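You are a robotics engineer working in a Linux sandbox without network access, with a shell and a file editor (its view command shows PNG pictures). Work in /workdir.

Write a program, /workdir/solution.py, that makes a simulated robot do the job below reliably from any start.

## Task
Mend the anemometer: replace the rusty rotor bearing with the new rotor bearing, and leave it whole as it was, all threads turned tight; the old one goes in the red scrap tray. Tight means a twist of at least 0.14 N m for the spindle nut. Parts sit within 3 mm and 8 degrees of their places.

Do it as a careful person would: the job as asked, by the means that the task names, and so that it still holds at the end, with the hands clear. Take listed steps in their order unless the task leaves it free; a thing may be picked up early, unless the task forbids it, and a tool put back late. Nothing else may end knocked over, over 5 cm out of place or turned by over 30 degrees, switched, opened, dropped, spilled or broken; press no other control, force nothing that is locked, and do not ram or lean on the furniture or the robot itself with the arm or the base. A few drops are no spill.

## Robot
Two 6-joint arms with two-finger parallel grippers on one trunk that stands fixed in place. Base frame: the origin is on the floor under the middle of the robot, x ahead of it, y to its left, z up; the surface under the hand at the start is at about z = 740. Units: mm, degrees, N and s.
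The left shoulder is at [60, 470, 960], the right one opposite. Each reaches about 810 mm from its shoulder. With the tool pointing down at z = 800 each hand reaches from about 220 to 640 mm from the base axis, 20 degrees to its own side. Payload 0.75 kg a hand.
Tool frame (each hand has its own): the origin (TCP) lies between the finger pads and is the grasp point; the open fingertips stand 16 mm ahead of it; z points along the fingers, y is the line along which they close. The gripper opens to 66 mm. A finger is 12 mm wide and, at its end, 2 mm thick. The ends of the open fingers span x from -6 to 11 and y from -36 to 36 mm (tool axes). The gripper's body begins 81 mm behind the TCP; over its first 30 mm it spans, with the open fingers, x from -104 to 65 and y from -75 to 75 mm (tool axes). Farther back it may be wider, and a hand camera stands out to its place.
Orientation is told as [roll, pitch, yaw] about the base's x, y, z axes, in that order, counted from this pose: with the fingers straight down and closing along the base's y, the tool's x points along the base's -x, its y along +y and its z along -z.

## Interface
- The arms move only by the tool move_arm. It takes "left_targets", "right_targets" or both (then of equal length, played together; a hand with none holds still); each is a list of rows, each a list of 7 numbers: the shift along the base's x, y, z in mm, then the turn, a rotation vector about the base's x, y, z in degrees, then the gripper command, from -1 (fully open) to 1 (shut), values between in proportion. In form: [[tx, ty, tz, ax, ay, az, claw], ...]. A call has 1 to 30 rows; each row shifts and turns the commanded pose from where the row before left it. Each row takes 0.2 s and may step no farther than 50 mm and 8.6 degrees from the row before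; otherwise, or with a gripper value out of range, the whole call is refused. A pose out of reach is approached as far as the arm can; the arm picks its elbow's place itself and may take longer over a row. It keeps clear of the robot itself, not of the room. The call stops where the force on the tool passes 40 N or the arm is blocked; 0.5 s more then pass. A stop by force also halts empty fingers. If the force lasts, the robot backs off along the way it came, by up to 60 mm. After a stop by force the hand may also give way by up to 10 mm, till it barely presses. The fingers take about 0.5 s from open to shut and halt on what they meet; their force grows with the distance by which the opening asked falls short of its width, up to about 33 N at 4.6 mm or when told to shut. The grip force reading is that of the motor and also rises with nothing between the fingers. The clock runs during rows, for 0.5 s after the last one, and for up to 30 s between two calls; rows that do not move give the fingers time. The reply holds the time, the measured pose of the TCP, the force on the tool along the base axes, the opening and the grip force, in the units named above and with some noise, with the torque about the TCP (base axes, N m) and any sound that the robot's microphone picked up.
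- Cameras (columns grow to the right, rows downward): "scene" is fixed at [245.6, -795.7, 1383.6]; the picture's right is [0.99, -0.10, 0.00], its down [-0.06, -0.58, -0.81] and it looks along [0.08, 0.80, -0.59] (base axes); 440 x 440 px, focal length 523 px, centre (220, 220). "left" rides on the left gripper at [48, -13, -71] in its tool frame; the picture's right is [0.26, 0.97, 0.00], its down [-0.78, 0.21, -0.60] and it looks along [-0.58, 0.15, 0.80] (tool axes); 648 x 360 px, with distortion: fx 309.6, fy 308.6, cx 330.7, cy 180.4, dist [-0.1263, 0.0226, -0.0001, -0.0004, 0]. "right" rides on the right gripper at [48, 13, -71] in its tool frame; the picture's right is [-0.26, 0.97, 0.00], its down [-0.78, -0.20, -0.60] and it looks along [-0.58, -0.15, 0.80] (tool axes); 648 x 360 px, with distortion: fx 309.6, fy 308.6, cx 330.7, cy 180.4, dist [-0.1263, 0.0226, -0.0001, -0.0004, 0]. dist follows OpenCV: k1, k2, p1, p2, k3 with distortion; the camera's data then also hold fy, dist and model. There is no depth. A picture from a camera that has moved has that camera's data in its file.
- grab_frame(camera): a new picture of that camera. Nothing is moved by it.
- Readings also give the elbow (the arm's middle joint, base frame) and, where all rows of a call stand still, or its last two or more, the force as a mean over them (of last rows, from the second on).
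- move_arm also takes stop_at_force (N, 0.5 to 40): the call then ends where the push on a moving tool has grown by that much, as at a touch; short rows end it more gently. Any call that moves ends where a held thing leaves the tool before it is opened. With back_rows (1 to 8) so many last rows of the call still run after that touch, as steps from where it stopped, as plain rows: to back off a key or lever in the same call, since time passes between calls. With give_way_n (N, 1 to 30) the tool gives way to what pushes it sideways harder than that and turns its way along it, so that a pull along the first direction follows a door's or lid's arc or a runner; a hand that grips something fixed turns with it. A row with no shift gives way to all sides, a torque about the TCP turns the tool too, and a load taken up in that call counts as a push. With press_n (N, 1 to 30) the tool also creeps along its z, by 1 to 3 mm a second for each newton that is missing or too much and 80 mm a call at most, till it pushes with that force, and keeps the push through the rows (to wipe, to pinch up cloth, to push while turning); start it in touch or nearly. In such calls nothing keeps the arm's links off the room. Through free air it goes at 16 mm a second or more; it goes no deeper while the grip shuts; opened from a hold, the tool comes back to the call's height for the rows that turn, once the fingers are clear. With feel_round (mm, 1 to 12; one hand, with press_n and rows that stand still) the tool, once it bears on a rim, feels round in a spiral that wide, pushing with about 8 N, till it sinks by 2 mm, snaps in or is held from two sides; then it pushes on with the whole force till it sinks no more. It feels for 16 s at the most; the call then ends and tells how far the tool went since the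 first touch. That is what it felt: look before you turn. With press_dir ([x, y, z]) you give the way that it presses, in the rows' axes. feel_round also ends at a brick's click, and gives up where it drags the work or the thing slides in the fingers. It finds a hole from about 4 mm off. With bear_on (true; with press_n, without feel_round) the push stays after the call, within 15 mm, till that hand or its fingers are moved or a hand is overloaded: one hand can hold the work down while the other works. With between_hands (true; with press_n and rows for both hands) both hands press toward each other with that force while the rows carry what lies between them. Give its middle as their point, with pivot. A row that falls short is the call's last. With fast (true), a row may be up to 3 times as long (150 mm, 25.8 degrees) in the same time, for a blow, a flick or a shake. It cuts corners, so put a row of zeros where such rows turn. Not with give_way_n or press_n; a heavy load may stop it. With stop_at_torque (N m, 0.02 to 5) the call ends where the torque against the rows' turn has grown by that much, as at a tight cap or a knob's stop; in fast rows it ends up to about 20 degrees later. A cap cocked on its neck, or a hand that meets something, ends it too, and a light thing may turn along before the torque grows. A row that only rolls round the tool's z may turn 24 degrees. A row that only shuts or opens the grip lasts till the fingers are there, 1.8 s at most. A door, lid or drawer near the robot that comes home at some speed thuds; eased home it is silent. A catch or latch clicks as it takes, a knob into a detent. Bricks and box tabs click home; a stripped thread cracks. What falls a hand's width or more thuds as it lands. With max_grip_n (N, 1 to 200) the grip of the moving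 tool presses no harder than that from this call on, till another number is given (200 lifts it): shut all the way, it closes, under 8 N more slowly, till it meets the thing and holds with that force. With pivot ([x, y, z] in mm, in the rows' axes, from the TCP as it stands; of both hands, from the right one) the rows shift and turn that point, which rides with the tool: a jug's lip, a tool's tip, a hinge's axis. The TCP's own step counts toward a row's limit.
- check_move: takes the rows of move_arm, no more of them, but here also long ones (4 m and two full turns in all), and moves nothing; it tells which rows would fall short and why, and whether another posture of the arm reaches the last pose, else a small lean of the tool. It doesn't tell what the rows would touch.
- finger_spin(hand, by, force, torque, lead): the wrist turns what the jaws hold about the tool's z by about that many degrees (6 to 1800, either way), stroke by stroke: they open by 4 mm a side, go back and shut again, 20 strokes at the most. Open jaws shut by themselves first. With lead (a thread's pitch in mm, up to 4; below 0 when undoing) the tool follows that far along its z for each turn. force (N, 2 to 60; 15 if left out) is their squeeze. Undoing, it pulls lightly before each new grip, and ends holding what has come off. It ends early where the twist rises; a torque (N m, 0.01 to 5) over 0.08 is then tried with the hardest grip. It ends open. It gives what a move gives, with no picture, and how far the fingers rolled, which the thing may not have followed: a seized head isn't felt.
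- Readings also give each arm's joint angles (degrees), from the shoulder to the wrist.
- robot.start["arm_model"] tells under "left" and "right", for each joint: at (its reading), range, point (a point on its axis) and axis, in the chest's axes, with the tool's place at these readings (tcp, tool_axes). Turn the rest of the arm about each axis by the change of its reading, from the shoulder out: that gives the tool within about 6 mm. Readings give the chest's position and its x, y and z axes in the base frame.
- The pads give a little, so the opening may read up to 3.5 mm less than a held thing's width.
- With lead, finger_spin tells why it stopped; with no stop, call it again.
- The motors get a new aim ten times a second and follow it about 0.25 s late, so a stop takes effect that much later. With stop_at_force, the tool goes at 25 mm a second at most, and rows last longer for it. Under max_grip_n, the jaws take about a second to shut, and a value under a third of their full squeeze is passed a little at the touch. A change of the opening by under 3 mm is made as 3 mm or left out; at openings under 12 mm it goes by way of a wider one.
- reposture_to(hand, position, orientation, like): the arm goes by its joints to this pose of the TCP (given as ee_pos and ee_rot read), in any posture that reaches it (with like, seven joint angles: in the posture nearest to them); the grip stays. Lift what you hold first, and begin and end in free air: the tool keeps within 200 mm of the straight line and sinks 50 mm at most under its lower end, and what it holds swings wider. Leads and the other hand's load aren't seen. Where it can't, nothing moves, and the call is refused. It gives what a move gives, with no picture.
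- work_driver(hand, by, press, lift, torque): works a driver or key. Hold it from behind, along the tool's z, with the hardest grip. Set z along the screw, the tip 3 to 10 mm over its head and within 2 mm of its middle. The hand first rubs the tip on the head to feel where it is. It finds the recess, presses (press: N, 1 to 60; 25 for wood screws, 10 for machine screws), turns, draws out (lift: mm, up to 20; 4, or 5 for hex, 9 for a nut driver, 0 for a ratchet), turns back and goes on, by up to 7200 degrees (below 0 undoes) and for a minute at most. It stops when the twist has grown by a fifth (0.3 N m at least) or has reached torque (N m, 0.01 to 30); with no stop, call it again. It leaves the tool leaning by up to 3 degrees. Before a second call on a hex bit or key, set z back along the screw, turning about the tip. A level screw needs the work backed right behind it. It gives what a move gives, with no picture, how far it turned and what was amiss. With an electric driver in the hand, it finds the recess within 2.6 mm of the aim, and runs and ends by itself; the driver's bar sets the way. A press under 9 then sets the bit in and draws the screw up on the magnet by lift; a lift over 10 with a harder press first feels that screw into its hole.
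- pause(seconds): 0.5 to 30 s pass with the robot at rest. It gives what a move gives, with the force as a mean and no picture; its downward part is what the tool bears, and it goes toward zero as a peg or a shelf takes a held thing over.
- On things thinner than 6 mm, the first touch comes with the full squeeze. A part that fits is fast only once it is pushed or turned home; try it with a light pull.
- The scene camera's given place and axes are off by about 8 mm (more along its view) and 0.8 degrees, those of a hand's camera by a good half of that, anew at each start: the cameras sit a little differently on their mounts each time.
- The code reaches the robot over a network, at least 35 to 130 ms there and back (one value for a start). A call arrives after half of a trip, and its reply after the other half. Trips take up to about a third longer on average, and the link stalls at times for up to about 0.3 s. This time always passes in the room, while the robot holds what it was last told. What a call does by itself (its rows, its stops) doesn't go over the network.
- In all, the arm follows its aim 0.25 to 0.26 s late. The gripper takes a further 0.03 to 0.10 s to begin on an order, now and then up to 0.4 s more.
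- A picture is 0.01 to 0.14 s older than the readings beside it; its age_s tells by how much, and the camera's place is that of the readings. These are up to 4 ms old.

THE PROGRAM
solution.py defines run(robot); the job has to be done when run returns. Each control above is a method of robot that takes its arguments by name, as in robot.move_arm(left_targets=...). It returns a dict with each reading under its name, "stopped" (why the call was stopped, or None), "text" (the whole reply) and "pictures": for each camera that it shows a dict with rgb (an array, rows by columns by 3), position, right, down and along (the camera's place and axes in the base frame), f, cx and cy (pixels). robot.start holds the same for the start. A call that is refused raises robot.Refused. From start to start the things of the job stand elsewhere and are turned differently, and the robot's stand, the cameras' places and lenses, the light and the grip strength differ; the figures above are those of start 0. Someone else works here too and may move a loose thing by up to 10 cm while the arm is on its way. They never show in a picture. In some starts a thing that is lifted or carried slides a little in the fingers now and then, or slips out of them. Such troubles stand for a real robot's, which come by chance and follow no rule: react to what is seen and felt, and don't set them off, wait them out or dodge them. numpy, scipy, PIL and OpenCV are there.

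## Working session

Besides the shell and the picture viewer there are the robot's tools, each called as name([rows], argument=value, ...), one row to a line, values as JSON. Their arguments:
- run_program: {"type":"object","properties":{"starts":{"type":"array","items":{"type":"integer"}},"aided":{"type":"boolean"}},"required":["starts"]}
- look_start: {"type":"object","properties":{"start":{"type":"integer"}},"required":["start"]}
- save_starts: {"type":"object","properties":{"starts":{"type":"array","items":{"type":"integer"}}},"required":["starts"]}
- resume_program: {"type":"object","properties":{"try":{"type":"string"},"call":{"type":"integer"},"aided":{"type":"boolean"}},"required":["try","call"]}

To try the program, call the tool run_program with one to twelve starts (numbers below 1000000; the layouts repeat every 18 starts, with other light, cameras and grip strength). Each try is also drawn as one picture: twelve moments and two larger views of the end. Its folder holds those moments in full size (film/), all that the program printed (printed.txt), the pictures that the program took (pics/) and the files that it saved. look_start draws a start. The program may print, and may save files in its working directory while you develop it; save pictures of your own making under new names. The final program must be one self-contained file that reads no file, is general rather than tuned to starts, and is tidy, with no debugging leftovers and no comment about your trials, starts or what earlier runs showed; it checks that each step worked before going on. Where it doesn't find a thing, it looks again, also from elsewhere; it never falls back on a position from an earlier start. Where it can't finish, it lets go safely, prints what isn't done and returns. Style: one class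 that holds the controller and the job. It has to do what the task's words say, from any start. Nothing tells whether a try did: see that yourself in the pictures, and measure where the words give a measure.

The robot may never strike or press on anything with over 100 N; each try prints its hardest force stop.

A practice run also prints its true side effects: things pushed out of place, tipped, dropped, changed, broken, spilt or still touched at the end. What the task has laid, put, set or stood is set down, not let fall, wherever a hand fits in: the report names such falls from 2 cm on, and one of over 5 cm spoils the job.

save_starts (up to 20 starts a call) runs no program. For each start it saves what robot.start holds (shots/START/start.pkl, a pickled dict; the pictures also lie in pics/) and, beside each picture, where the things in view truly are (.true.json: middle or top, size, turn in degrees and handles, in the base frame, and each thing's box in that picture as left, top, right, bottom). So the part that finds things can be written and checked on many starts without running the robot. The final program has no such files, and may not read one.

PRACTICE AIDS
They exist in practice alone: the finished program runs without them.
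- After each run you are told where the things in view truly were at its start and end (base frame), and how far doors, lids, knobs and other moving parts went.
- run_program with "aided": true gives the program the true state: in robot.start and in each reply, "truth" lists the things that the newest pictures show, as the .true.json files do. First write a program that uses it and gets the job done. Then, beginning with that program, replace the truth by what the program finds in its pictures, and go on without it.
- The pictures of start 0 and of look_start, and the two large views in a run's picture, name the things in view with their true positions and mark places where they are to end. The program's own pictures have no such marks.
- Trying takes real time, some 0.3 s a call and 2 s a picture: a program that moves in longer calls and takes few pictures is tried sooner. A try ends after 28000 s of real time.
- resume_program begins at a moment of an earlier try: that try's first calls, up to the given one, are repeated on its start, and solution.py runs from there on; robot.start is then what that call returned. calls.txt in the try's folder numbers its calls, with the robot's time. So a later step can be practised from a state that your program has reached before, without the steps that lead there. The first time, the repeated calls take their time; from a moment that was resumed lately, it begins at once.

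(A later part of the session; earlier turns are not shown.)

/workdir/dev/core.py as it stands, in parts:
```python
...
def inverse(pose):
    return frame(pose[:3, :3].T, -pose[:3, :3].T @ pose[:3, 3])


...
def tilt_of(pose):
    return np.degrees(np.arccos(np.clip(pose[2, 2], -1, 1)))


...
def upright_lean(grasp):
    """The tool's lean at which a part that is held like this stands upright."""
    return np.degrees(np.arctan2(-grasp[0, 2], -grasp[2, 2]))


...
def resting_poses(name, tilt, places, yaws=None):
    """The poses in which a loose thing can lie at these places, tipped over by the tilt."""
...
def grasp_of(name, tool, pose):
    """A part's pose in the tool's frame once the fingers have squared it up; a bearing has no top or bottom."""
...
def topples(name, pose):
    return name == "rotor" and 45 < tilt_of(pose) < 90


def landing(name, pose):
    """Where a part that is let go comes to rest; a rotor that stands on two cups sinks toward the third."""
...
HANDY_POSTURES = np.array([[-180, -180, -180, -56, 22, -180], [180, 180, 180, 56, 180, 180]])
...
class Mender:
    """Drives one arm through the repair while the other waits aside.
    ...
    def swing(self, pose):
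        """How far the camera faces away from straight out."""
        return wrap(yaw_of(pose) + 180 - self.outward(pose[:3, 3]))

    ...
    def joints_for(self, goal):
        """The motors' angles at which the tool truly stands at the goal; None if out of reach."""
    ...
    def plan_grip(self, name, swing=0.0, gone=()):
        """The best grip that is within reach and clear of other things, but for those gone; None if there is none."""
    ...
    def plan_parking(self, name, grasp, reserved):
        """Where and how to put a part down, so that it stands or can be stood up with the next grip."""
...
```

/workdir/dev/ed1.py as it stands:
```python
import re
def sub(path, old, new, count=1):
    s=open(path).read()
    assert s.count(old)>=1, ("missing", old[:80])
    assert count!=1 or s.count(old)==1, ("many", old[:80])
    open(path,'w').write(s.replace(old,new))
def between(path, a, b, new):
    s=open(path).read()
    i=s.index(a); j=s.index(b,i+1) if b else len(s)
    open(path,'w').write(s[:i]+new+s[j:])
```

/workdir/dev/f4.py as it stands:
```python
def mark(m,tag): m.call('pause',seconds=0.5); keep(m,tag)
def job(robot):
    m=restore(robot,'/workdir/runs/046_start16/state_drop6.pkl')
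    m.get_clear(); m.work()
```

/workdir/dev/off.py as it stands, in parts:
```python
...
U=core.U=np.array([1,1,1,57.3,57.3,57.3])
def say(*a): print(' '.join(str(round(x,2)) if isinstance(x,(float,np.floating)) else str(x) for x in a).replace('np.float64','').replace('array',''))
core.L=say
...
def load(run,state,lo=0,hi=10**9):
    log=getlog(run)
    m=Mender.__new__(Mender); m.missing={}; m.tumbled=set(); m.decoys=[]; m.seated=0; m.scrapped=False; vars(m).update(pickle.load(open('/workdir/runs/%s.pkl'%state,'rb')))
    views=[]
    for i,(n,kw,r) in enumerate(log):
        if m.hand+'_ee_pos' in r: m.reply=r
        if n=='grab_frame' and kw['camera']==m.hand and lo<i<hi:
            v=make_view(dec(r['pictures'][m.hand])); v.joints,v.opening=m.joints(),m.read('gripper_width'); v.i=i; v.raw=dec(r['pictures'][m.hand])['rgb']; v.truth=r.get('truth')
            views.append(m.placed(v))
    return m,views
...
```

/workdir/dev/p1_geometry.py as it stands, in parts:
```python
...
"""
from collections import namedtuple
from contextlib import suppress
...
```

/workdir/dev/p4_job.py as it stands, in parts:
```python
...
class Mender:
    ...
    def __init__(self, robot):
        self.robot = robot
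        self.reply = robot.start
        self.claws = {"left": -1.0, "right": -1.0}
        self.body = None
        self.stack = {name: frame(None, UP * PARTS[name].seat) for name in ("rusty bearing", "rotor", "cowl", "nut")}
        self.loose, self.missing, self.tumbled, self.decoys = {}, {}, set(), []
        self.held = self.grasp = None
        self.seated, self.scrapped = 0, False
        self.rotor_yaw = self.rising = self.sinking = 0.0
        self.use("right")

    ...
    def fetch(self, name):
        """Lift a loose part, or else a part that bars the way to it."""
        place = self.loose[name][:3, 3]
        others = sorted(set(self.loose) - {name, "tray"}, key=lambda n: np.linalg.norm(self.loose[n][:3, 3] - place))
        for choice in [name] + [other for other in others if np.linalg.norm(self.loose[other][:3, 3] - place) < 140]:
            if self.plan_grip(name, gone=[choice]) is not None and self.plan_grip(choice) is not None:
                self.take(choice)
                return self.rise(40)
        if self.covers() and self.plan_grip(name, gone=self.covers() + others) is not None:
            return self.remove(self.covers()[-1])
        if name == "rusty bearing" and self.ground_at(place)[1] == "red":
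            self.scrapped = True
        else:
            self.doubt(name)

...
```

```bash
cd /workdir/dev; grep -l "HANDY" p4_*.txt; grep -h "HANDY_POSTURES =" ../runs/0*/solution.py | sort | uniq -c; grep -l "OUT OF REACH" ../runs/0*/dbg.txt; grep -h "OUT OF REACH" ../runs/0*/dbg.txt | cut -c1-200 | head; cat > t48.py <<'E'
import pickle,glob,numpy as np
rows=[]
for d in sorted(glob.glob('/workdir/runs/0[34]*')):
    try: log=pickle.load(open(d+'/log.pkl','rb'))
    except Exception: continue
    j=np.array([[abs(r[h+'_joint angles'][4]),r[h+'_joint angles'][5]] for n,kw,r in log for h in('right','left') if h+'_joint angles' in r])
    if j[:,0].max()>50 or j[:,1].min()<20: print(d[-12:],j[:,0].max(),j[:,1].min())
E
python3 t48.py
```

```text
p4_v4.txt
p4_v5.txt
     42 HANDY_POSTURES = np.array([[-180, -180, -180, -56, 22, -180], [180, 180, 180, 56, 180, 180]])
../runs/036_start1/dbg.txt
../runs/036_start2/dbg.txt
../runs/037_start1/dbg.txt
../runs/043_start9/dbg.txt
OUT OF REACH , approached as far as the arm can: row 4 (row 4: the arm can't take that pose from this posture; short by 1.0 mm and 3.0 degrees)
OUT OF REACH , approached as far as the arm can: row 2 (row 2: the arm can't take that pose from this posture; short by 7.0 mm and 0.0 degrees)
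OUT OF REACH , approached as far as the arm can: row 4 (row 4: the arm would meet the robot's body; short by 5.0 mm and 5.0 degrees)
OUT OF REACH , approached as far as the arm can: row 1 (row 1: the arm can't take that pose from this posture; short by 23.0 mm and 4.0 degrees)
OUT OF REACH , approached as far as the arm can: row 1 (row 1: the arm can't take that pose from this posture; short by 13.0 mm and 1.0 degrees)
OUT OF REACH , approached as far as the arm can: row 29 (row 29: the arm is stretched; short by 6.0 mm and 6.0 degrees)
OUT OF REACH , approached as far as the arm can: row 17 (row 17: joint 4 at its end (1 is at the shoulder); short by 3.0 mm and 3.0 degrees)
OUT OF REACH , approached as far as the arm can: row 12 (row 12: joint 4, 6 at its end (1 is at the shoulder); short by 5.0 mm and 4.0 degrees)
OUT OF REACH , approached as far as the arm can: row 3 (row 3: joint 4, 6 at its end (1 is at the shoulder); short by 11.0 mm and 7.0 degrees)
OUT OF REACH , approached as far as the arm can: row 3 (row 3: joint 4, 6 at its end (1 is at the shoulder); short by 15.0 mm and 7.0 degrees)
s/032_start2 140.9 14.7
s/035_start2 105.1 46.5
s/036_start1 51.5 -8.0
s/037_start1 175.2 -104.8
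s/039_start1 57.1 38.6
s/040_start1 56.9 37.4
s/042_start5 57.0 20.7
s/045_start1 51.9 37.4
/045_start14 54.2 37.8
s/046_start0 54.2 37.0
/046_start13 53.6 43.0
s/046_start2 55.8 37.9
```

```bash
cd /workdir/dev; cat > t49.py <<'E'
from off import *
import glob,os
core.L=lambda *a:None
core.HANDY_POSTURES[:,3]=-float(sys.argv[1]),float(sys.argv[1])
for d in ['046_start16/state_drop6','046_start7/state_drop6','047_start106/state_on_new','047_start108/state_on_new']:
    m=Mender.__new__(Mender); m.decoys=[]; vars(m).update(pickle.load(open('/workdir/runs/'+d+'.pkl','rb')))
    p=[375,19] if '046_start16' in d else [548,-179] if '046_start7' in d else m.loose['rotor'][:2,3]
    m.loose['rotor']=resting_poses('rotor',180,[[*p,m.body[2,3]]],[76])[0]
    t=time.time(); out=[]
    for k in range(3):
        grip=m.plan_grip('rotor')
        if grip is None: out.append('nogrip'); break
        g=grasp_of('rotor',grip,m.loose['rotor']); del m.loose['rotor']
        try: p=m.plan_parking('rotor',g,[])
        except RuntimeError as e: out.append('noroom'); break
        tool=p@inverse(g)
        out.append('pick %d/%d set %d/%d at %s tilt %d j%s'%(round(upright_lean(inverse(grip))),m.swing(grip),round(upright_lean(inverse(tool))),m.swing(tool),p[:2,3].round(),tilt_of(p),np.degrees(m.joints_for(tool))[3:5].round()))
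        m.loose['rotor']=landing('rotor',p)
        if topples('rotor',p): break
    say(d[:12],'%.1fs'%(time.time()-t),' | '.join(out))
E
python3 t49.py 70 > /tmp/a.txt & python3 t49.py 85 > /tmp/b.txt; wait; cat /tmp/a.txt /tmp/b.txt
python3 - <<'E'
import pickle,numpy as np
for d in('036_start1','036_start2','037_start1'):
    log=pickle.load(open('/workdir/runs/%s/log.pkl'%d,'rb')); k=0
    for i,(n,kw,r) in enumerate(log):
        if 'out of reach' in r.get('text','') and k<3: k+=1; print(d,i,r['right_joint angles'],r['right_ee_pos'],r['text'].split('out of reach')[1][40:140].split('\n')[0])
E
```

```text
046_start16/ 63.2s pick 0/-41 set 0/-59 at [284. -13.] tilt 179 j[ 1. 62.] | pick 0/-59 set 0/-59 at [284. -13.] tilt 179 j[ 1. 62.] | pick 0/-59 set 0/-59 at [284. -13.] tilt 179 j[ 1. 62.]
046_start7/s 7.0s pick 0/105 set 0/59 at [ 372. -154.] tilt 179 j[ 1. 49.] | pick -48/58 set 56/-101 at [ 399. -180.] tilt 75 j[-45.  88.]
047_start106 19.2s pick 0/-17 set 0/29 at [ 413. -233.] tilt 180 j[ 1. 49.] | pick -48/29 set -48/29 at [ 413. -233.] tilt 179 j[-16. 112.] | pick -48/29 set -48/29 at [ 413. -233.] tilt 179 j[-16. 112.]
047_start108 17.4s pick 0/-49 set 0/79 at [ 348. -246.] tilt 179 j[ 2. 42.] | pick -48/78 set 56/81 at [ 253. -168.] tilt 75 j[60. 71.]
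046_start16/ 61.9s pick 0/-41 set 0/-59 at [284. -13.] tilt 179 j[ 1. 62.] | pick 0/-59 set 0/-59 at [284. -13.] tilt 179 j[ 1. 62.] | pick 0/-59 set 0/-59 at [284. -13.] tilt 179 j[ 1. 62.]
046_start7/s 7.0s pick 0/105 set 0/139 at [ 512. -185.] tilt 180 j[ 1. 63.] | pick -48/139 set 56/-101 at [ 399. -180.] tilt 76 j[-45.  88.]
047_start106 19.1s pick 0/-17 set 0/29 at [ 413. -233.] tilt 180 j[ 1. 49.] | pick -48/29 set -48/29 at [ 413. -233.] tilt 179 j[-16. 112.] | pick -48/29 set -48/29 at [ 413. -233.] tilt 179 j[-16. 112.]
047_start108 17.3s pick 0/-49 set 0/79 at [ 348. -246.] tilt 179 j[ 2. 42.] | pick -48/78 set 56/81 at [ 253. -168.] tilt 75 j[60. 71.]
036_start1 124 [59.8, 28.7, 0.0, 119.7, -36.8, 0.9, 22.2] [290.9, -76.6, 767.7] 4 (row 4: the arm can't take that pose from this posture; short by 1.0 mm and 3.0 degrees)
036_start1 126 [59.7, 28.2, 0.0, 120.2, -39.7, 0.7, 24.6] [290.5, -78.0, 769.5] 2 (row 2: the arm can't take that pose from this posture; short by 7.0 mm and 0.0 degrees)
036_start1 137 [58.6, 28.3, 0.0, 123.6, -20.3, -8.0, 7.5] [287.0, -79.0, 769.0] 4 (row 4: the arm would meet the robot's body; short by 5.0 mm and 5.0 degrees)
036_start2 493 [47.0, 61.7, 0.0, 13.7, -1.4, 108.9, -139.0] [450.1, -57.7, 926.6] 29 (row 29: the arm is stretched; short by 6.0 mm and 6.0 degrees)
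037_start1 18 [51.9, 25.8, 0.0, 139.6, 173.3, 32.5, -155.9] [299.9, -143.6, 777.2] 17 (row 17: joint 4 at its end (1 is at the shoulder); short by 3.0 mm and 3.0 degrees)
037_start1 22 [53.7, 11.6, 0.0, 101.7, 175.0, -64.9, -175.0] [309.8, -156.5, 923.8] 12 (row 12: joint 4, 6 at its end (1 is at the shoulder); short by 5.0 mm and 4.0 degrees)
037_start1 25 [53.7, 10.0, 0.0, 96.9, 175.0, -71.5, -175.5] [312.0, -154.4, 958.9] 3 (row 3: joint 4, 6 at its end (1 is at the shoulder); short by 11.0 mm and 7.0 degrees)
```

```bash
cd /workdir/dev; cat > /tmp/e.py <<'E'
import sys; sys.path.insert(0,'/workdir/dev')
from ed1 import *
P='/workdir/dev/p4_job.py'; G='/workdir/dev/p1_geometry.py'
sub(G,'from collections import namedtuple','from collections import Counter, namedtuple')
sub(P,'''        self.held = self.grasp = None
''','''        self.held = self.grasp = None
        self.fetches = Counter()
''')
sub(P,'''        place = self.loose[name][:3, 3]
        others = sorted(''','''        self.fetches[name] += 1
        if self.fetches[name] > 10:
            raise RuntimeError(f"the {name} cannot be taken up the right way")
        place = self.loose[name][:3, 3]
        others = sorted(''')
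sub(P,'''[[-180, -180, -180, -56, 22, -180], [180, 180, 180, 56, 180, 180]]''','''[[-180, -180, -180, -64, 22, -180], [180, 180, 180, 64, 180, 180]]''')
for f in ('rec.py','off.py'): sub('/workdir/dev/'+f,'m.missing={}; ','m.missing={}; m.fetches=Counter(); ')
E
python3 /tmp/e.py; sed -i 's/046_start16/046_start7/' f4.py; ./mk.sh f4.py
```

```text
(no output)
```

resume_program(try="046_start7", call=515, aided=true)

```text
start 7: the program ran to its end; ended at 1104 s after 251 calls; force stops 0; side effects: none; picture: runs/049_start7/film.png
truly, at the start (base frame, mm): new rotor bearing middle [323.0, -190.0, 757.0], turned 112.0 degrees; cup rotor middle [447.0, -79.0, 836.0], turned -90.0 degrees; rain cowl middle [450.0, -60.0, 853.0], turned -90.0 degrees; spindle nut middle [450.0, -60.0, 870.0], turned -90.0 degrees; rusty rotor bearing middle [450.0, -60.0, 819.0], turned -90.0 degrees; red scrap tray inside top [417.0, -301.0, 754.0], turned -160.0 degrees; anemometer body middle [450.0, -60.0, 811.0], turned -90.0 degrees; anemometer kit board middle [420.0, -60.0, 749.0], turned -90.0 degrees; scrap tray middle [417.0, -301.0, 764.0], turned -160.0 degrees
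truly, at the end (base frame, mm): new rotor bearing middle [449.0, -59.0, 819.0], turned 110.0 degrees; cup rotor middle [434.0, -47.0, 836.0], turned 152.0 degrees; rain cowl middle [449.0, -59.0, 853.0], turned -87.0 degrees; spindle nut middle [449.0, -59.0, 870.0], turned 138.0 degrees; rusty rotor bearing middle [417.0, -305.0, 768.0], turned -161.0 degrees; red scrap tray inside top [417.0, -301.0, 754.0], turned -160.0 degrees; anemometer body middle [449.0, -59.0, 811.0], turned -90.0 degrees; anemometer kit board middle [420.0, -60.0, 749.0], turned -90.0 degrees; anemometer leaflet middle [730.0, -57.0, 873.0], turned -85.0 degrees; scrap tray middle [417.0, -301.0, 764.0], turned -160.0 degrees
```

```bash
cd /workdir/dev; grep -v "^    settle\|^    nudge\|T new\|T rusty" ../runs/049_start7/dbg.txt | head -44 | cut -c1-150 | sed 's/np.float64//g; s/array//g'; grep "rusty" ../runs/046_start7/dbg.txt | tail -12 | cut -c1-140
```

```text
  body 0.93 0.87 [-0.07 -0.24  0.06 -0.25  0.03 -0.  ]
  on spindle rotor None
  loose rotor 432 board 0.75 0.61 [ 112.78 -107.14   23.75] tilt 178 to 109
  loose rotor 12 board 0.53 0.59 [ 110.99 -106.07   15.46] tilt 1 to -35
  loose rotor 12 board 0.75 0.61 [ 112.79 -107.14   23.75] tilt 178 to 109
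  grip rotor cost 182.88 (58, 'lean', 0)
  grip rotor cost 182.88 (58, 'lean', 0)
  grip rotor cost 182.88 (58, 'lean', 0)
  loose rotor 1 board 0.72 0.86 [ 113.49 -107.21   21.61] tilt 175 to 140
  loose rotor 12 board 0.72 0.86 [ 113.49 -107.21   21.62] tilt 175 to 140
  grip rotor cost 181.74 (58, 'lean', 0)
  held rotor 0.91 0.82 [-1.49  0.1  -0.18  2.41  0.97 -0.17] [ 3.68 -0.1   6.26] lean 175.71
  lowered -0.93 8.3
  loose rotor 1 board 0.82 0.89 [-80.22 -90.11  25.03] tilt 180 to -63
   T cup rotor [359.0, -166.0, 771.0] yaw -135.0 tilt 180 [750.0, 792.0]
  grip rotor cost 72.09 (58, 'lean', -48)
  grip rotor cost 72.09 (58, 'lean', -48)
  grip rotor cost 72.09 (58, 'lean', -48)
  loose rotor 1 board 0.86 0.90 [-79.67 -90.61  24.53] tilt 180 to 52
  loose rotor 12 board 0.85 0.90 [-79.67 -90.61  24.54] tilt 180 to 50
  grip rotor cost 70.42 (59, 'lean', -48)
  held rotor 0.84 0.72 [-0.5   0.01 -0.35 -0.25  0.24 -0.15] [ 6.59 -0.01  7.8 ] lean 130.59
  lowered -3.01 5.9
  loose rotor 420 board 0.90 0.67 [-75.07 -81.1   15.26] tilt 0 to -173
  loose rotor 420 board 0.66 0.55 [-75.18 -81.19  25.36] tilt 180 to -0
  loose rotor 12 board 0.90 0.67 [-75.07 -81.1   15.25] tilt 0 to -172
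  loose rotor 12 board 0.66 0.55 [-75.18 -81.19  25.35] tilt 180 to 0
  grip rotor cost 3.19 (-106, 'lean', 0)
  grip rotor cost 3.19 (-106, 'lean', 0)
  grip rotor cost 3.19 (-106, 'lean', 0)
  loose rotor 1 board 0.86 0.56 [-74.97 -81.55  15.36] tilt 0 to 138
  loose rotor 12 board 0.86 0.56 [-74.97 -81.55  15.36] tilt 0 to 139
  loose rotor 12 board 0.72 0.43 [-74.98 -81.59  25.22] tilt 180 to 163
  grip rotor cost 0.0 (-106, 'lean', 0)
  held rotor 0.97 0.3 [-0.48  0.04 -0.06  0.09  0.08 -0.04] [ 1.46 -0.03 22.47] lean -0.37
  body 0.93 0.5 [ 0.21  0.44  0.17 -0.18 -0.04  0.19]
   T cup rotor [435.0, -47.0, 881.0] yaw 150.0 tilt 1 [859.0, 903.0]
   T anemometer body [450.0, -60.0, 811.0] yaw -91.0 tilt 0 [750.0, 871.0]
  lowered -4.88 -0.5
  held rotor 0.87 0.3 [-0.05  0.02 -0.03  0.03  0.05  0.  ] [ 1.41 -0.05 22.5 ] lean -0.42
  lowered -0.67 7.4
  body 0.87 0.67 [-0.13 -0.18 -0.08 -0.57  0.06 -0.07]
  on spindle rotor ((0.88), (0.6), ([  0.29,   0.79,  75.62,   1.09,  -1.28, -90.21]))
  body 0.87 0.71 [ 0.17  0.26 -0.27 -0.52 -0.    0.02]
  grip rusty bearing cost 25.57 (-53, 'lean', -24)
  loose rusty bearing 3 board 0.93 1.00 [-17.19 -78.11  15.48] tilt 90 to -12
  loose rusty bearing 8 board 0.99 1.00 [-17.28 -78.31  14.08] tilt 89 to -12
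  grip rusty bearing cost 23.99 (-53, 'lean', 24)
  loose rusty bearing 3 board 0.89 1.00 [-17.5  -78.46  14.34] tilt 89 to -12
  grip rusty bearing cost 23.95 (-53, 'lean', 24)
  held rusty bearing 0.83 0.75 [-0.25 -0.05 -0.16  0.39 -0.36 -0.  ] [-5.46  0.05 13.32] lean -66.09
  loose rusty bearing 3 red 0.54 1.00 [ -32.42 -244.96   18.77] tilt 89 to -71
  loose rusty bearing 8 red 0.55 1.00 [ -32.39 -244.87   18.49] tilt 91 to 109
   T rusty rotor bearing [417.0, -305.0, 768.0] yaw -161.0 tilt 90 [749.0, 787.0]
   T rusty rotor bearing [417.0, -305.0, 768.0] yaw -161.0 tilt 90 [749.0, 787.0]
   T rusty rotor bearing [417.0, -305.0, 768.0] yaw -161.0 tilt 90 [749.0, 787.0]
```

View /workdir/runs/049_start7/film.png

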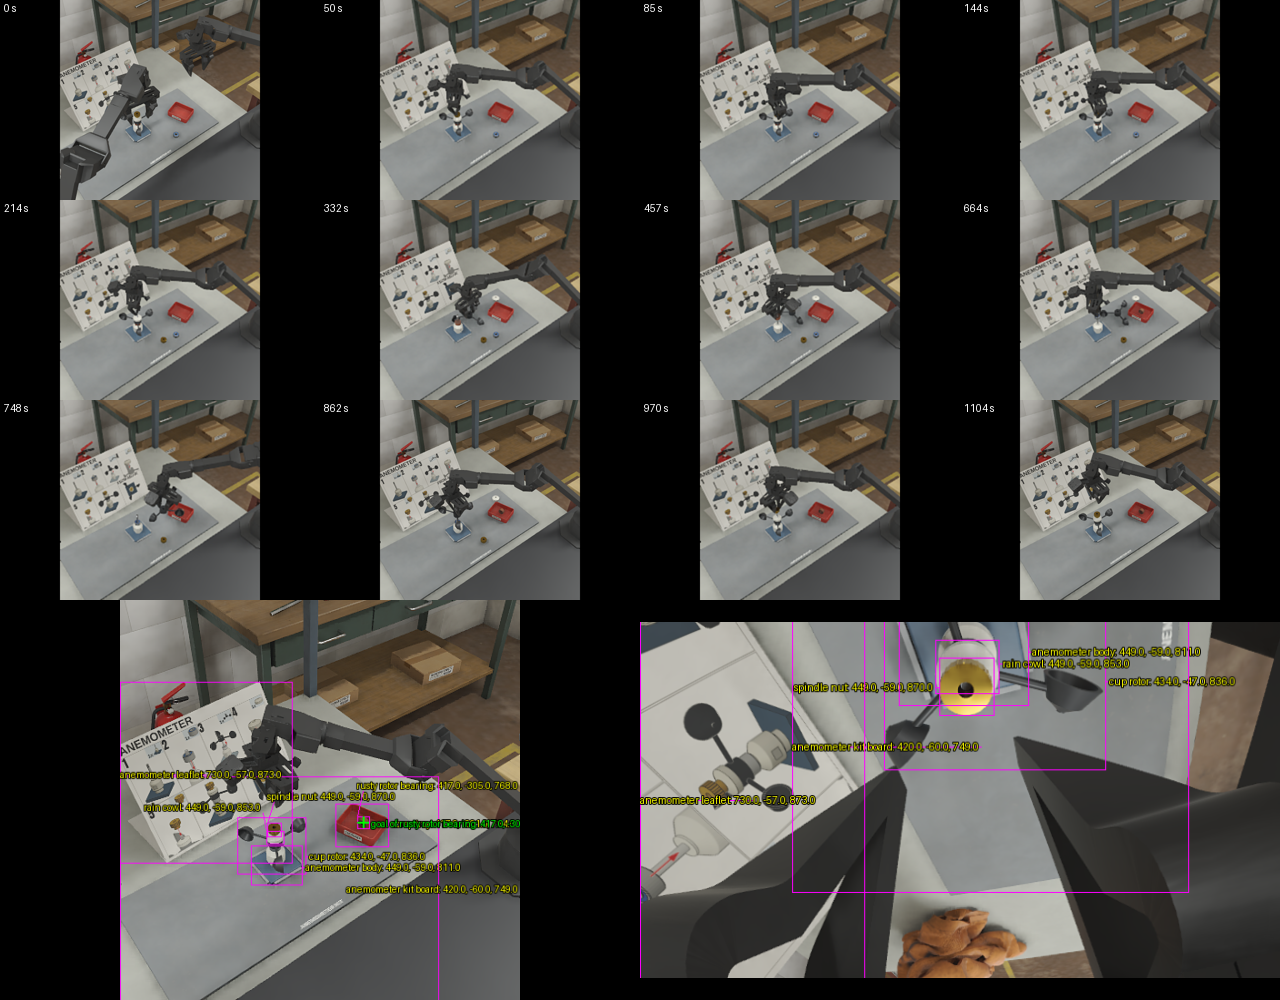

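```bash
cd /workdir/dev; cat clean.py; python3 clean.py; wc -l ../solution.py
```

```text
"""build ../solution.py without the logging"""
import re,ast,subprocess
src=''.join(open(f).read() for f in ('p1_geometry.py','p2_shapes.py','p3_vision.py','p4_job.py'))
out=[]
for line in src.split('\n'):
    s=line.strip()
    if re.match(r'(L|tr|keep|mark)\(',s) or re.match(r'if .*: L\(',s): continue
    if s.startswith('return mark('): line=line[:line.index('return')]+'return None'
    out.append(line)
src='\n'.join(out).rstrip()+'\n\n\ndef run(robot):\n    Mender(robot).mend()\n'
src=src.replace('except InterruptedError as setback:','except InterruptedError:')
src=re.sub(r'self\.remove\(top\)\n\s+return None','return self.remove(top)',src)
tree=ast.parse(src)
open('../solution.py','w').write(src); open('final.txt','w').write(src)
names={n.id for n in ast.walk(tree) if isinstance(n,ast.Name)}
print('leftover',names&{'L','U','tr','keep','mark','traceback'})
import collections
loads=collections.Counter([n.id for n in ast.walk(tree) if isinstance(n,ast.Name) and isinstance(n.ctx,ast.Load)]+[n.attr for n in ast.walk(tree) if isinstance(n,ast.Attribute) and isinstance(n.ctx,ast.Load)])
for n in ast.walk(tree):
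    if isinstance(n,ast.FunctionDef):
        if not loads[n.name] and n.name not in('run','__init__'): print('unused def',n.name)
        st={m.id for m in ast.walk(n) if isinstance(m,ast.Name) and isinstance(m.ctx,ast.Store)}|{a.arg for a in n.args.args}
        ld={m.id for m in ast.walk(n) if isinstance(m,ast.Name) and isinstance(m.ctx,ast.Load)}
        if st-ld-{'_'}: print('unused in',n.name,st-ld-{'_'})
for n in tree.body:
    if isinstance(n,ast.Assign) and not loads[n.targets[0].id]: print('unused const',n.targets[0].id)
    if isinstance(n,(ast.Import,ast.ImportFrom)):
        for a in n.names:
            if not loads[a.asname or a.name]: print('unused import',a.name)
for k,l in enumerate(src.split('\n')):
    if len(l)>120: print('long',k+1,len(l))
print(len(src.split('\n')),'lines')
leftover set()
1932 lines
1931 ../solution.py
```

```bash
cd /workdir; sed -n 1,520p solution.py
```

```text
"""Mend the anemometer: change its rusty rotor bearing for the new one.

The working arm calibrates itself on the anemometer, whose shape is known. Every part is then
found by fitting its outline to the hand camera's pictures, on the board and in the fingers.
Lengths are in mm; poses are 4 x 4 matrices.
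"""
from collections import Counter, namedtuple
from contextlib import suppress
from itertools import product
from types import SimpleNamespace

import cv2
import numpy as np
from scipy.optimize import least_squares
from scipy.spatial import cKDTree
from scipy.spatial.transform import Rotation

# ---------------------------------------------------------------------------------------------
# Poses
# ---------------------------------------------------------------------------------------------

UP = np.array([0.0, 0.0, 1.0])
FINGERS_DOWN = np.diag([-1.0, 1.0, -1.0])
DEG = np.pi / 180


def frame(rotation=None, place=None):
    pose = np.eye(4)
    if rotation is not None:
        pose[:3, :3] = rotation
    if place is not None:
        pose[:3, 3] = place
    return pose


def inverse(pose):
    return frame(pose[:3, :3].T, -pose[:3, :3].T @ pose[:3, 3])


def apply(pose, points):
    return np.asarray(points, float) @ pose[:3, :3].T + pose[:3, 3]


def turn(vector):
    return Rotation.from_rotvec(vector).as_matrix()


def spin(degrees):
    return turn(UP * degrees * DEG)


def twist(step):
    """The pose made of a shift and a rotation vector."""
    return frame(turn(step[3:]), step[:3])


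def offset(goal, pose):
    """Shift and rotation vector, in the common frame's axes, that lead from pose to goal."""
    return np.r_[goal[:3, 3] - pose[:3, 3], Rotation.from_matrix(goal[:3, :3] @ pose[:3, :3].T).as_rotvec()]


def shifted(pose, shift):
    return frame(pose[:3, :3], pose[:3, 3] + shift)


def backed(tool, distance):
    return tool @ frame(None, -UP * distance)


def squared_up(matrix):
    u, _, v = np.linalg.svd(np.asarray(matrix, float))
    return u @ v


def unit(vectors):
    vectors = np.asarray(vectors, float)
    return vectors / np.maximum(np.linalg.norm(vectors, axis=-1, keepdims=True), 1e-9)


def beyond(vector, slack):
    """The vector, shortened by the slack."""
    return unit(vector) * max(0.0, np.linalg.norm(vector) - slack)


def bearing_of(vector):
    return np.degrees(np.arctan2(vector[1], vector[0]))


def wrap(degrees, period=360):
    return (degrees + period / 2) % period - period / 2


def yaw_of(pose):
    return bearing_of(pose[:3, 0])


def tilt_of(pose):
    return np.degrees(np.arccos(np.clip(pose[2, 2], -1, 1)))


def upright(pose):
    return frame(spin(yaw_of(pose)), pose[:3, 3])


def tool_pose(place, yaw, lean=0.0):
    """Fingers down, the camera facing along yaw; lean swings the fingertips that way too."""
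    return frame(spin(yaw) @ turn([0, -lean * DEG, 0]) @ FINGERS_DOWN, place)


def upright_lean(grasp):
    """The tool's lean at which a part that is held like this stands upright."""
    return np.degrees(np.arctan2(-grasp[0, 2], -grasp[2, 2]))


def beliefs(shift, rotation):
    """Information matrix for these spreads of the place (mm) and the rotation (degrees)."""
    spread = np.r_[np.broadcast_to(shift, 3), np.broadcast_to(rotation, 3) * DEG]
    return np.diag(spread ** -2.0)


# ---------------------------------------------------------------------------------------------
# Arm kinematics
# ---------------------------------------------------------------------------------------------

JOINTS = [0, 1, 3, 4, 5, 6]


def arm_chain(start, hand):
    model = start["arm_model"][hand]
    chest = frame(squared_up(np.transpose(start["chest axes"])), start["chest position"])
    return SimpleNamespace(
        rest=np.radians(model["at"])[JOINTS],
        limits=np.radians(model["range"])[JOINTS],
        points=apply(chest, model["point"])[JOINTS],
        axes=unit(np.array(model["axis"])[JOINTS] @ chest[:3, :3].T),
        tool=chest @ frame(squared_up(np.transpose(model["tool_axes"])), model["tcp"]),
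    )


def forward(chain, joints):
    """The tool's pose and its Jacobian."""
    pose, points, axes = np.eye(4), [], []
    for point, axis, rotation in zip(chain.points, chain.axes, turn(chain.axes * (joints - chain.rest)[:, None])):
        points.append(apply(pose, point))
        axes.append(pose[:3, :3] @ axis)
        pose = pose @ frame(rotation, point - rotation @ point)
    pose = pose @ chain.tool
    return pose, np.vstack([np.cross(axes, pose[:3, 3] - np.array(points)).T, np.transpose(axes)])


def solve_joints(chain, goal, joints):
    """Joint angles near the given ones that reach the goal, or None."""
    for _ in range(25):
        pose, jacobian = forward(chain, joints)
        error = offset(goal, pose)
        if np.linalg.norm(error[:3]) < 0.01 and np.linalg.norm(error[3:]) < 1e-4:
            return joints
        step = np.linalg.lstsq(jacobian, error, rcond=None)[0]
        joints = joints + step * min(1, 0.5 / np.abs(step).max())
    return None


# ---------------------------------------------------------------------------------------------
# Shapes, each in its own frame: the origin is the middle of the underside
# ---------------------------------------------------------------------------------------------

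Cone = namedtuple("Cone", "a b radius_a radius_b stuff rims")
Slab = namedtuple("Slab", "low high stuff")

# Brightness, how much it varies with the light, and warmth (red less blue).
STUFFS = {
    "board": (120, 25, 0), "plate": (100, 15, -40), "rail": (160, 20, 0), "red": (90, 25, 140),
    "white": (190, 20, 5), "white flank": (170, 20, 5), "black": (55, 15, 0), "black top": (60, 15, 0),
    "brass": (110, 60, 100), "brass top": (100, 60, 99), "rust": (70, 25, 60), "old seal": (70, 20, 0),
    "steel": (130, 70, 0), "shaft": (90, 50, 0), "seal": (110, 40, -70), "hole": (40, 15, 0), "bore": (110, 70, 0),
}
COLOURED = {stuff for stuff, (_, _, warmth) in STUFFS.items() if abs(warmth) > 20}
# Where green lies between blue (0) and red (1).
HUES = {"red": (-0.2, 0.3), "rust": (0.13, 0.5), "brass": (0.5, 1.3), "brass top": (0.5, 1.3)}


def ring(low, high, radius, stuff, top_radius=None, rims=(True, True)):
    return Cone(UP * low, UP * high, radius, top_radius or radius, stuff, rims)


def face(height, *discs, side=1):
    """Discs, given as radius and stuff, painted one over the other on a top face or an underside."""
    return [ring(height - side, height + 0.02 * k * side, radius, stuff, rims=(False, True))
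            for k, (radius, stuff) in enumerate(discs, 1)]


def slab(low, high, stuff):
    return Slab(np.array(low, float), np.array(high, float), stuff)


def rotor_shape():
    solids = [ring(0, 20, 17, "black")] + face(20, (16.98, "black top"), (4.6, "bore"))
    for k in range(3):
        root, joint, mouth, waist, tip = [
            spin(120 * k) @ [x, y, 9.8] for x, y in ((10, 0), (52, 0), (71.2, 9.05), (71.2, -6.7), (71.2, -13.9))
        ]
        solids += [Cone(root, joint, 2.85, 2.85, "black", (False, False)),
                   Cone(mouth, waist, 20.8, 13.4, "black", (True, True)),
                   Cone(waist, tip, 13.4, 2.2, "black", (False, True))]
    return solids


def body_shape():
    solids = [slab([-45.4, -45.4, 0], [45.4, 45.4, 7.7], "plate")]
    for near, far in ((45.9, 51.6), (-51.6, -45.9)):
        solids += [slab([near, -38, 0], [far, 38, 7.7], "rail"), slab([-38, near, 0], [38, far, 7.7], "rail")]
    return solids + [
        ring(7.7, 23, 14.4, "white flank"), ring(23, 50.3, 22, "white flank"),
        ring(50.3, 62, 22, "white", 10, (False, True)), ring(62, 111.3, 4, "shaft", rims=(True, False)),
        ring(111.3, 119.3, 4, "steel", rims=(True, False)), ring(119.3, 121, 4, "steel", 2.8, (False, True))]


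def bearing_shape(metal, seal):
    discs = (11.35, seal), (7.55, metal), (5.1, "hole")
    return [ring(0, 14, 13.7, metal)] + face(14, *discs) + face(0, *discs, side=-1)


def cowl_shape():
    return [ring(0, 9, 19.1, "white flank"), ring(9, 14, 19.1, "white", 10, (False, True)),
            *face(14, (4.6, "bore")), *face(0, (19.08, "white"), (4.6, "bore"), side=-1)]


def nut_shape():
    return [ring(0, 9.3, 8.2, "brass"), ring(9.3, 20, 14.1, "brass"), *face(20, (14.08, "brass top"), (4.2, "hole")),
            *face(9.3, (14.08, "brass top"), side=-1), *face(0, (8.18, "brass top"), (4.8, "hole"), side=-1)]


SHAPES = {
    "body": body_shape(),
    "tray": [slab([-54.7, -44.7, 0], [54.7, 44.7, 27], "red"), slab([-54.8, -44.8, 0], [54.8, 44.8, 1], "red")],
    "rusty bearing": bearing_shape("rust", "old seal"),
    "new bearing": bearing_shape("steel", "seal"),
    "rotor": rotor_shape(),
    "cowl": cowl_shape(),
    "nut": nut_shape(),
}

# A part's seat on the spindle, its height and its width between the fingers; how far above its
# underside the fingertips reach in an upright grip, and the middle of the band that they hold;
# and the tilts at which it can rest, each with how far off it may be let go and still settle there.
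Part = namedtuple("Part", "seat height width fingertips waist tilts")
PARTS = {
    "rusty bearing": Part(62, 14, 27, 3, 7, {0: 30, 90: 20}),
    "new bearing": Part(62, 14, 27, 3, 7, {0: 30, 90: 20}),
    "rotor": Part(76, 20, 33, 7, 5, {0: 80, 180: 12}),
    "cowl": Part(96, 14, 37, 2, 5.5, {0: 30, 90: 7, 180: 20}),
    "nut": Part(110, 20, 26.5, 4, 14.8, {0: 20, 57: 9, 90: 18, 180: 20}),
}
ASSEMBLY = ("new bearing", "rotor", "cowl", "nut")
SPINDLE_TOP = 121
THREAD_LENGTH = 8
THREAD_PITCH = 1.25
BOARD_HEIGHT = 750
BOARD_CORNERS = np.array([[-190, -360], [130, 360]])
BOARD_THICKNESS = 10
TRAY_FLOOR = 4
TRAY_INSIDE = np.array([49, 39])
PLATE_TOP = 10
PLATE_EDGE = 50
FINGERTIP = 16.4
FINGERTIP_CORNERS = np.array([[-2, 0, FINGERTIP], [8, 0, FINGERTIP]])
FULL_OPENING = 66
LEANS = range(-40, 49, 8)
ROTOR_LEANS = range(-48, 65, 8)


def moved(solids, pose):
    return [s._replace(a=apply(pose, s.a), b=apply(pose, s.b)) for s in solids]


def first_hit(solid, eye, rays):
    """Distance along each ray to the solid; infinite where it misses."""
    with np.errstate(all="ignore"):
        if isinstance(solid, Slab):
            a, b = (solid.low - eye) / rays, (solid.high - eye) / rays
            enter, leave = np.minimum(a, b).max(1), np.maximum(a, b).min(1)
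            return np.where((enter < leave) & (enter > 0), enter, np.inf)
        length = np.linalg.norm(solid.b - solid.a)
        axis = (solid.b - solid.a) / length
        eye_along, ray_along = (eye - solid.a) @ axis, rays @ axis
        eye_across, ray_across = eye - solid.a - eye_along * axis, rays - ray_along[:, None] * axis
        slope = (solid.radius_b - solid.radius_a) / length
        radius = solid.radius_a + slope * eye_along
        a = (ray_across ** 2).sum(1) - (slope * ray_along) ** 2
        b = ray_across @ eye_across - radius * slope * ray_along
        root = np.sqrt(b * b - a * (eye_across @ eye_across - radius ** 2))
        best = np.full(len(rays), np.inf)
        for t in ((-b - root) / a, (-b + root) / a):
            along = eye_along + t * ray_along
            best = np.where((along >= 0) & (along <= length) & (t > 0) & (t < best), t, best)
        for along, radius in ((0, solid.radius_a), (length, solid.radius_b)):
            t = (along - eye_along) / ray_along
            inside = ((eye_across + t[:, None] * ray_across) ** 2).sum(1) <= radius ** 2
            best = np.where(inside & (t > 0) & (t < best), t, best)
        return best


def segment(a, b, step):
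    count = max(2, int(np.linalg.norm(b - a) / step + 0.37))
    return a + (b - a) * ((np.arange(count) + 0.5) / count)[:, None], np.tile(unit(b - a), (count, 1))


def cross_axes(axis):
    first = unit(np.cross(axis, [1, 0, 0] if abs(axis[0]) < 0.8 else [0, 1, 0]))
    return first, np.cross(axis, first)


def contours(solid, eye, step):
    """Points and directions along the solid's rims and, as seen from the eye, its flanks."""
    if isinstance(solid, Slab):
        (x0, y0, _), (x1, y1, z) = solid.low, solid.high
        corners = np.array([[x0, y0, z], [x1, y0, z], [x1, y1, z], [x0, y1, z]], float)
        return [segment(corners[k - 1], corners[k], step) for k in range(4)]
    length = np.linalg.norm(solid.b - solid.a)
    axis = (solid.b - solid.a) / length
    u, v = cross_axes(axis)
    lines = []
    for middle, radius, shown in zip((solid.a, solid.b), (solid.radius_a, solid.radius_b), solid.rims):
        if shown:
            t = np.linspace(0, 2 * np.pi, max(12, int(6.3 * radius / step + 0.37)), endpoint=False)[:, None]
            lines.append((middle + radius * (np.cos(t) * u + np.sin(t) * v), np.cos(t) * v - np.sin(t) * u))
    sight = eye - solid.a
    radius = solid.radius_a + (solid.radius_b - solid.radius_a) / length * (sight @ axis)
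    cosine = radius / max(np.hypot(sight @ u, sight @ v), 1e-6)
    if length > 1 and abs(cosine) < 1:
        for side in (-1, 1):
            t = np.arctan2(sight @ v, sight @ u) + side * np.arccos(cosine)
            out = np.cos(t) * u + np.sin(t) * v
            lines.append(segment(solid.a + solid.radius_a * out, solid.b + solid.radius_b * out, step))
    return lines


def outline_of(solids, step=5):
    """Points along all rims and flanks of the solids."""
    points = []
    for solid in solids:
        if isinstance(solid, Cone):
            solid = solid._replace(rims=(True, True))
        points += [line for line, _ in contours(solid, np.array([1e3, 1e3, 1e3]), step)]
    return np.vstack(points)


def lowest(shape, pose):
    return apply(pose, outline_of(shape))[:, 2].min()


def middle_of(name, pose):
    return apply(pose, UP * (PARTS[name].waist if name in PARTS else 0))


def resting_poses(name, tilt, places, yaws=None):
    """The poses in which a loose thing can lie at these places, tipped over by the tilt."""
    tilted = frame(turn([0, tilt * DEG, 0]))
    tilted[:3, 3] = -middle_of(name, tilted)[0], 0, -lowest(SHAPES[name], tilted) if name in PARTS else 0
    if yaws is None and name in ("tray", "rotor"):
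        yaws = range(0, 180, 15) if name == "tray" else range(0, 120, 10)
    elif yaws is None:
        yaws = range(0, 180 if "bearing" in name else 360, 24) if tilt % 180 else [0]
    return [frame(spin(yaw), place) @ tilted for place in places for yaw in yaws]


def settled_poses(name, pose, level):
    """The poses into which a loose thing may have settled from this one."""
    tilt = min(PARTS[name].tilts if name in PARTS else (0,), key=lambda tilt: abs(tilt - tilt_of(pose)))
    yaws = bearing_of(pose[:3, 2]) + np.array([0, -15, 15]) if tilt % 180 else [yaw_of(pose) + tilt]
    return resting_poses(name, tilt, [[*middle_of(name, pose)[:2], level]], yaws)


def visible_edges(solids, eye, step, ground):
    """Edge points that the eye sees, with the change of brightness and warmth across each."""
    lines = [line for solid in solids for line in contours(solid, eye, step)]
    points, tangents = (np.vstack(column) for column in zip(*lines))
    distance = np.linalg.norm(points - eye, axis=1)
    rays = (points - eye) / distance[:, None]
    across = np.cross(rays, tangents)
    slant, across = np.linalg.norm(across, axis=1), unit(across)
    looks = np.array([STUFFS[solid.stuff] for solid in solids] + [STUFFS[ground]], float)
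    both = np.vstack([rays + 5e-4 * across, rays - 5e-4 * across])
    hits = np.array([first_hit(solid, eye, both) for solid in solids])
    depths = hits.min(0).reshape(2, -1)
    ahead, behind = looks[np.where(np.isfinite(depths), hits.argmin(0).reshape(2, -1), -1)]
    change = ahead - behind
    sure = np.abs(change[:, 0]) >= ahead[:, 1] + behind[:, 1]
    contrast = np.stack([np.sign(change[:, 0]) * sure, np.sign(change[:, 2]) * (np.abs(change[:, 2]) > 20)], 1)
    seen = (depths.max(0) > distance - 0.6) & (depths.min(0) > distance - 3) & (slant > 0.2) & change.any(1)
    return SimpleNamespace(points=points[seen], tangents=tangents[seen], across=across[seen],
                           contrast=contrast[seen], index=np.flatnonzero(seen))


def finger_lines(opening, side, length):
    """Ends of a finger's outer edge, its tip and its inner edge, in the tool frame."""
    near, far = (np.array([x, side * opening / 2, FINGERTIP]) for x in (8.0, -1.8))
    outer = near + [0, side * 2.05, 0]
    return [(outer + length * np.array([0.203, side * 0.432, -1]), outer), (near, far),
            (far, far + length * np.array([-0.352, side * 0.097, -1]))]


def finger_edges(opening):
    points, tangents, across = [], [], []
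    for side in (-1, 1):
        inside = np.array([3, side * (opening / 2 + 3), 0])
        for a, b in finger_lines(opening, side, 26):
            along, direction = segment(a + unit(b - a), b - unit(b - a), 1.0)
            points.append(along)
            tangents.append(direction)
            across.append(unit(along - inside))
    points, tangents, across = np.vstack(points), np.vstack(tangents), np.vstack(across)
    return SimpleNamespace(points=points, tangents=tangents, across=across,
                           contrast=np.tile([1.0, 0.0], (len(points), 1)), index=np.arange(len(points)))


def hand_clearance(tool, opening, points):
    """How far the nearest of the points stays from the fingers, the camera and the gripper's body."""
    x, y, z = apply(inverse(tool), points).T
    y, back = np.abs(y), FINGERTIP - z
    fingers = [-back, back - 90, -2 - 0.352 * back - x, x - 8 - 0.203 * back, y - opening / 2 - 2 - 0.432 * back]
    rail = [88 - back, -28 - x, x - 31, y - 76]
    camera = [76 - back, 25 - x, x - 68, y - 28]
    bracket = [97 - back, -106 - x, x + 20, y - 25]
    wrist = [105 - back, back - 290, np.hypot(x, y) - 50]
    return min(np.max(gaps, axis=0).min() for gaps in (fingers, rail, camera, bracket, wrist))


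def grip_pose(name, pose, yaw, lean=0.0):
    """Where the tool takes a part that is at this pose, with the fingertips clear of what it rests on."""
    part = PARTS[name]
    pads = apply(pose, UP * (part.fingertips + 5 if tilt_of(pose) < 25 else part.waist))
    grip = tool_pose(pads, yaw, lean) @ frame(None, [-1.8, 0, 5 - FINGERTIP])
    gap = apply(grip, FINGERTIP_CORNERS)[:, 2].min() - lowest(SHAPES[name][:2], pose)
    return shifted(grip, UP * max(0, 2 - gap))


def grasp_of(name, tool, pose):
    """A part's pose in the tool's frame once the fingers have squared it up; a bearing has no top or bottom."""
    seen, waist = inverse(tool) @ pose, UP * PARTS[name].waist
    rotation = turn([0, np.arctan2(seen[0, 2], seen[2, 2]), 0]) @ spin(180)
    if name == "rotor":
        rotation = rotation @ spin(wrap(yaw_of(rotation.T @ seen[:3, :3]), 120))
    elif "bearing" in name and rotation[2, 2] > 0:
        rotation = rotation @ FINGERS_DOWN
    return frame(rotation, apply(seen, waist) * [1, 0, 1] - rotation @ waist)


def ways_down(name, grasp):
    """The leans of the tool at which a held part can be let go, the most nearly upright first.

    Each comes with the tilt at which the part then rests, signed as the lean that is still lacking,
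    and with how far it has to settle.
    """
    ways, level, leans = [], upright_lean(grasp), ROTOR_LEANS if name == "rotor" else LEANS
    for (tilt, slack), side in product(PARTS[name].tilts.items(), (1, -1)):
        flat = wrap(level - side * tilt)
        for lean in [flat] + [lean for lean in leans if 20 < abs(lean) < abs(flat)]:
            if leans[0] - 1 < lean < leans[-1] + 1 and abs(lean - flat) <= slack and (side == 1 or tilt % 180):
                ways.append(SimpleNamespace(lean=lean, tilt=side * tilt, fall=abs(lean - flat)))
    return sorted(ways, key=lambda way: (abs(way.tilt), way.fall)) or [SimpleNamespace(lean=0, tilt=90, fall=45)]


def topples(name, pose):
    return name == "rotor" and 45 < tilt_of(pose) < 90


def landing(name, pose):
    """Where a part that is let go comes to rest; a rotor that stands on two cups sinks toward the third."""
    if not topples(name, pose):
        return pose
    toward = unit(pose[:3, 2] * [-1, -1, 0])
    place = np.r_[pose[:2, 3], lowest(SHAPES[name], pose)] + 50 * toward
    return resting_poses(name, 0, [place], [bearing_of(toward)])[0]


def setting_pose(name, grasp, place, yaw, lean):
    """The held part's pose when it, or a fingertip, touches the ground at this place."""
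    tool = tool_pose(np.zeros(3), yaw, lean)
    pose = tool @ grasp
    bottom = min(lowest(SHAPES[name], pose), apply(tool, FINGERTIP_CORNERS)[:, 2].min())
    return shifted(pose, place - np.r_[middle_of(name, pose)[:2], bottom])


# ---------------------------------------------------------------------------------------------
# Pictures
# ---------------------------------------------------------------------------------------------


def make_view(picture):
    """A picture as brightness and warmth, balanced so that its grey parts are a middle grey."""
    rgb = np.asarray(picture["rgb"], np.float32)
    bright = rgb.mean(2)
    grey = (np.ptp(rgb, axis=2) < 0.25 * bright) & (bright > np.percentile(bright, 45))
    rgb = rgb * (125 / np.median(rgb[grey] if grey.any() else rgb.reshape(-1, 3) + 1, axis=0))
    axes = np.transpose([picture["right"], picture["down"], picture["along"]])
    return SimpleNamespace(
        rgb=rgb, tones=np.dstack([rgb.mean(2), rgb[..., 0] - rgb[..., 2]]),
        focal=np.array([picture["f"], picture.get("fy", picture["f"])]),
        centre=np.array([picture["cx"], picture["cy"]]),
        distortion=np.array(picture.get("dist", np.zeros(5)), float),
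        pose=frame(squared_up(axes), picture["position"]), hidden=np.zeros(bright.shape, np.uint8), ground="board",
    )


def project(view, points):
    """Pixels of points in the camera's frame."""
    flat = points[..., :2] / np.maximum(points[..., 2:], 1.0)
    x, y = flat[..., :1], flat[..., 1:]
    r2 = np.minimum(x * x + y * y, 2.5)
    k1, k2, p1, p2, k3 = view.distortion
    skew = np.concatenate([2 * p1 * x * y + p2 * (r2 + 2 * x * x), p1 * (r2 + 2 * y * y) + 2 * p2 * x * y], -1)
    return (flat * (1 + r2 * (k1 + r2 * (k2 + r2 * k3))) + skew) * view.focal + view.centre


def pixels_of(view, points):
    """Pixels of points in the base frame."""
    return project(view, apply(inverse(view.pose), points))
```

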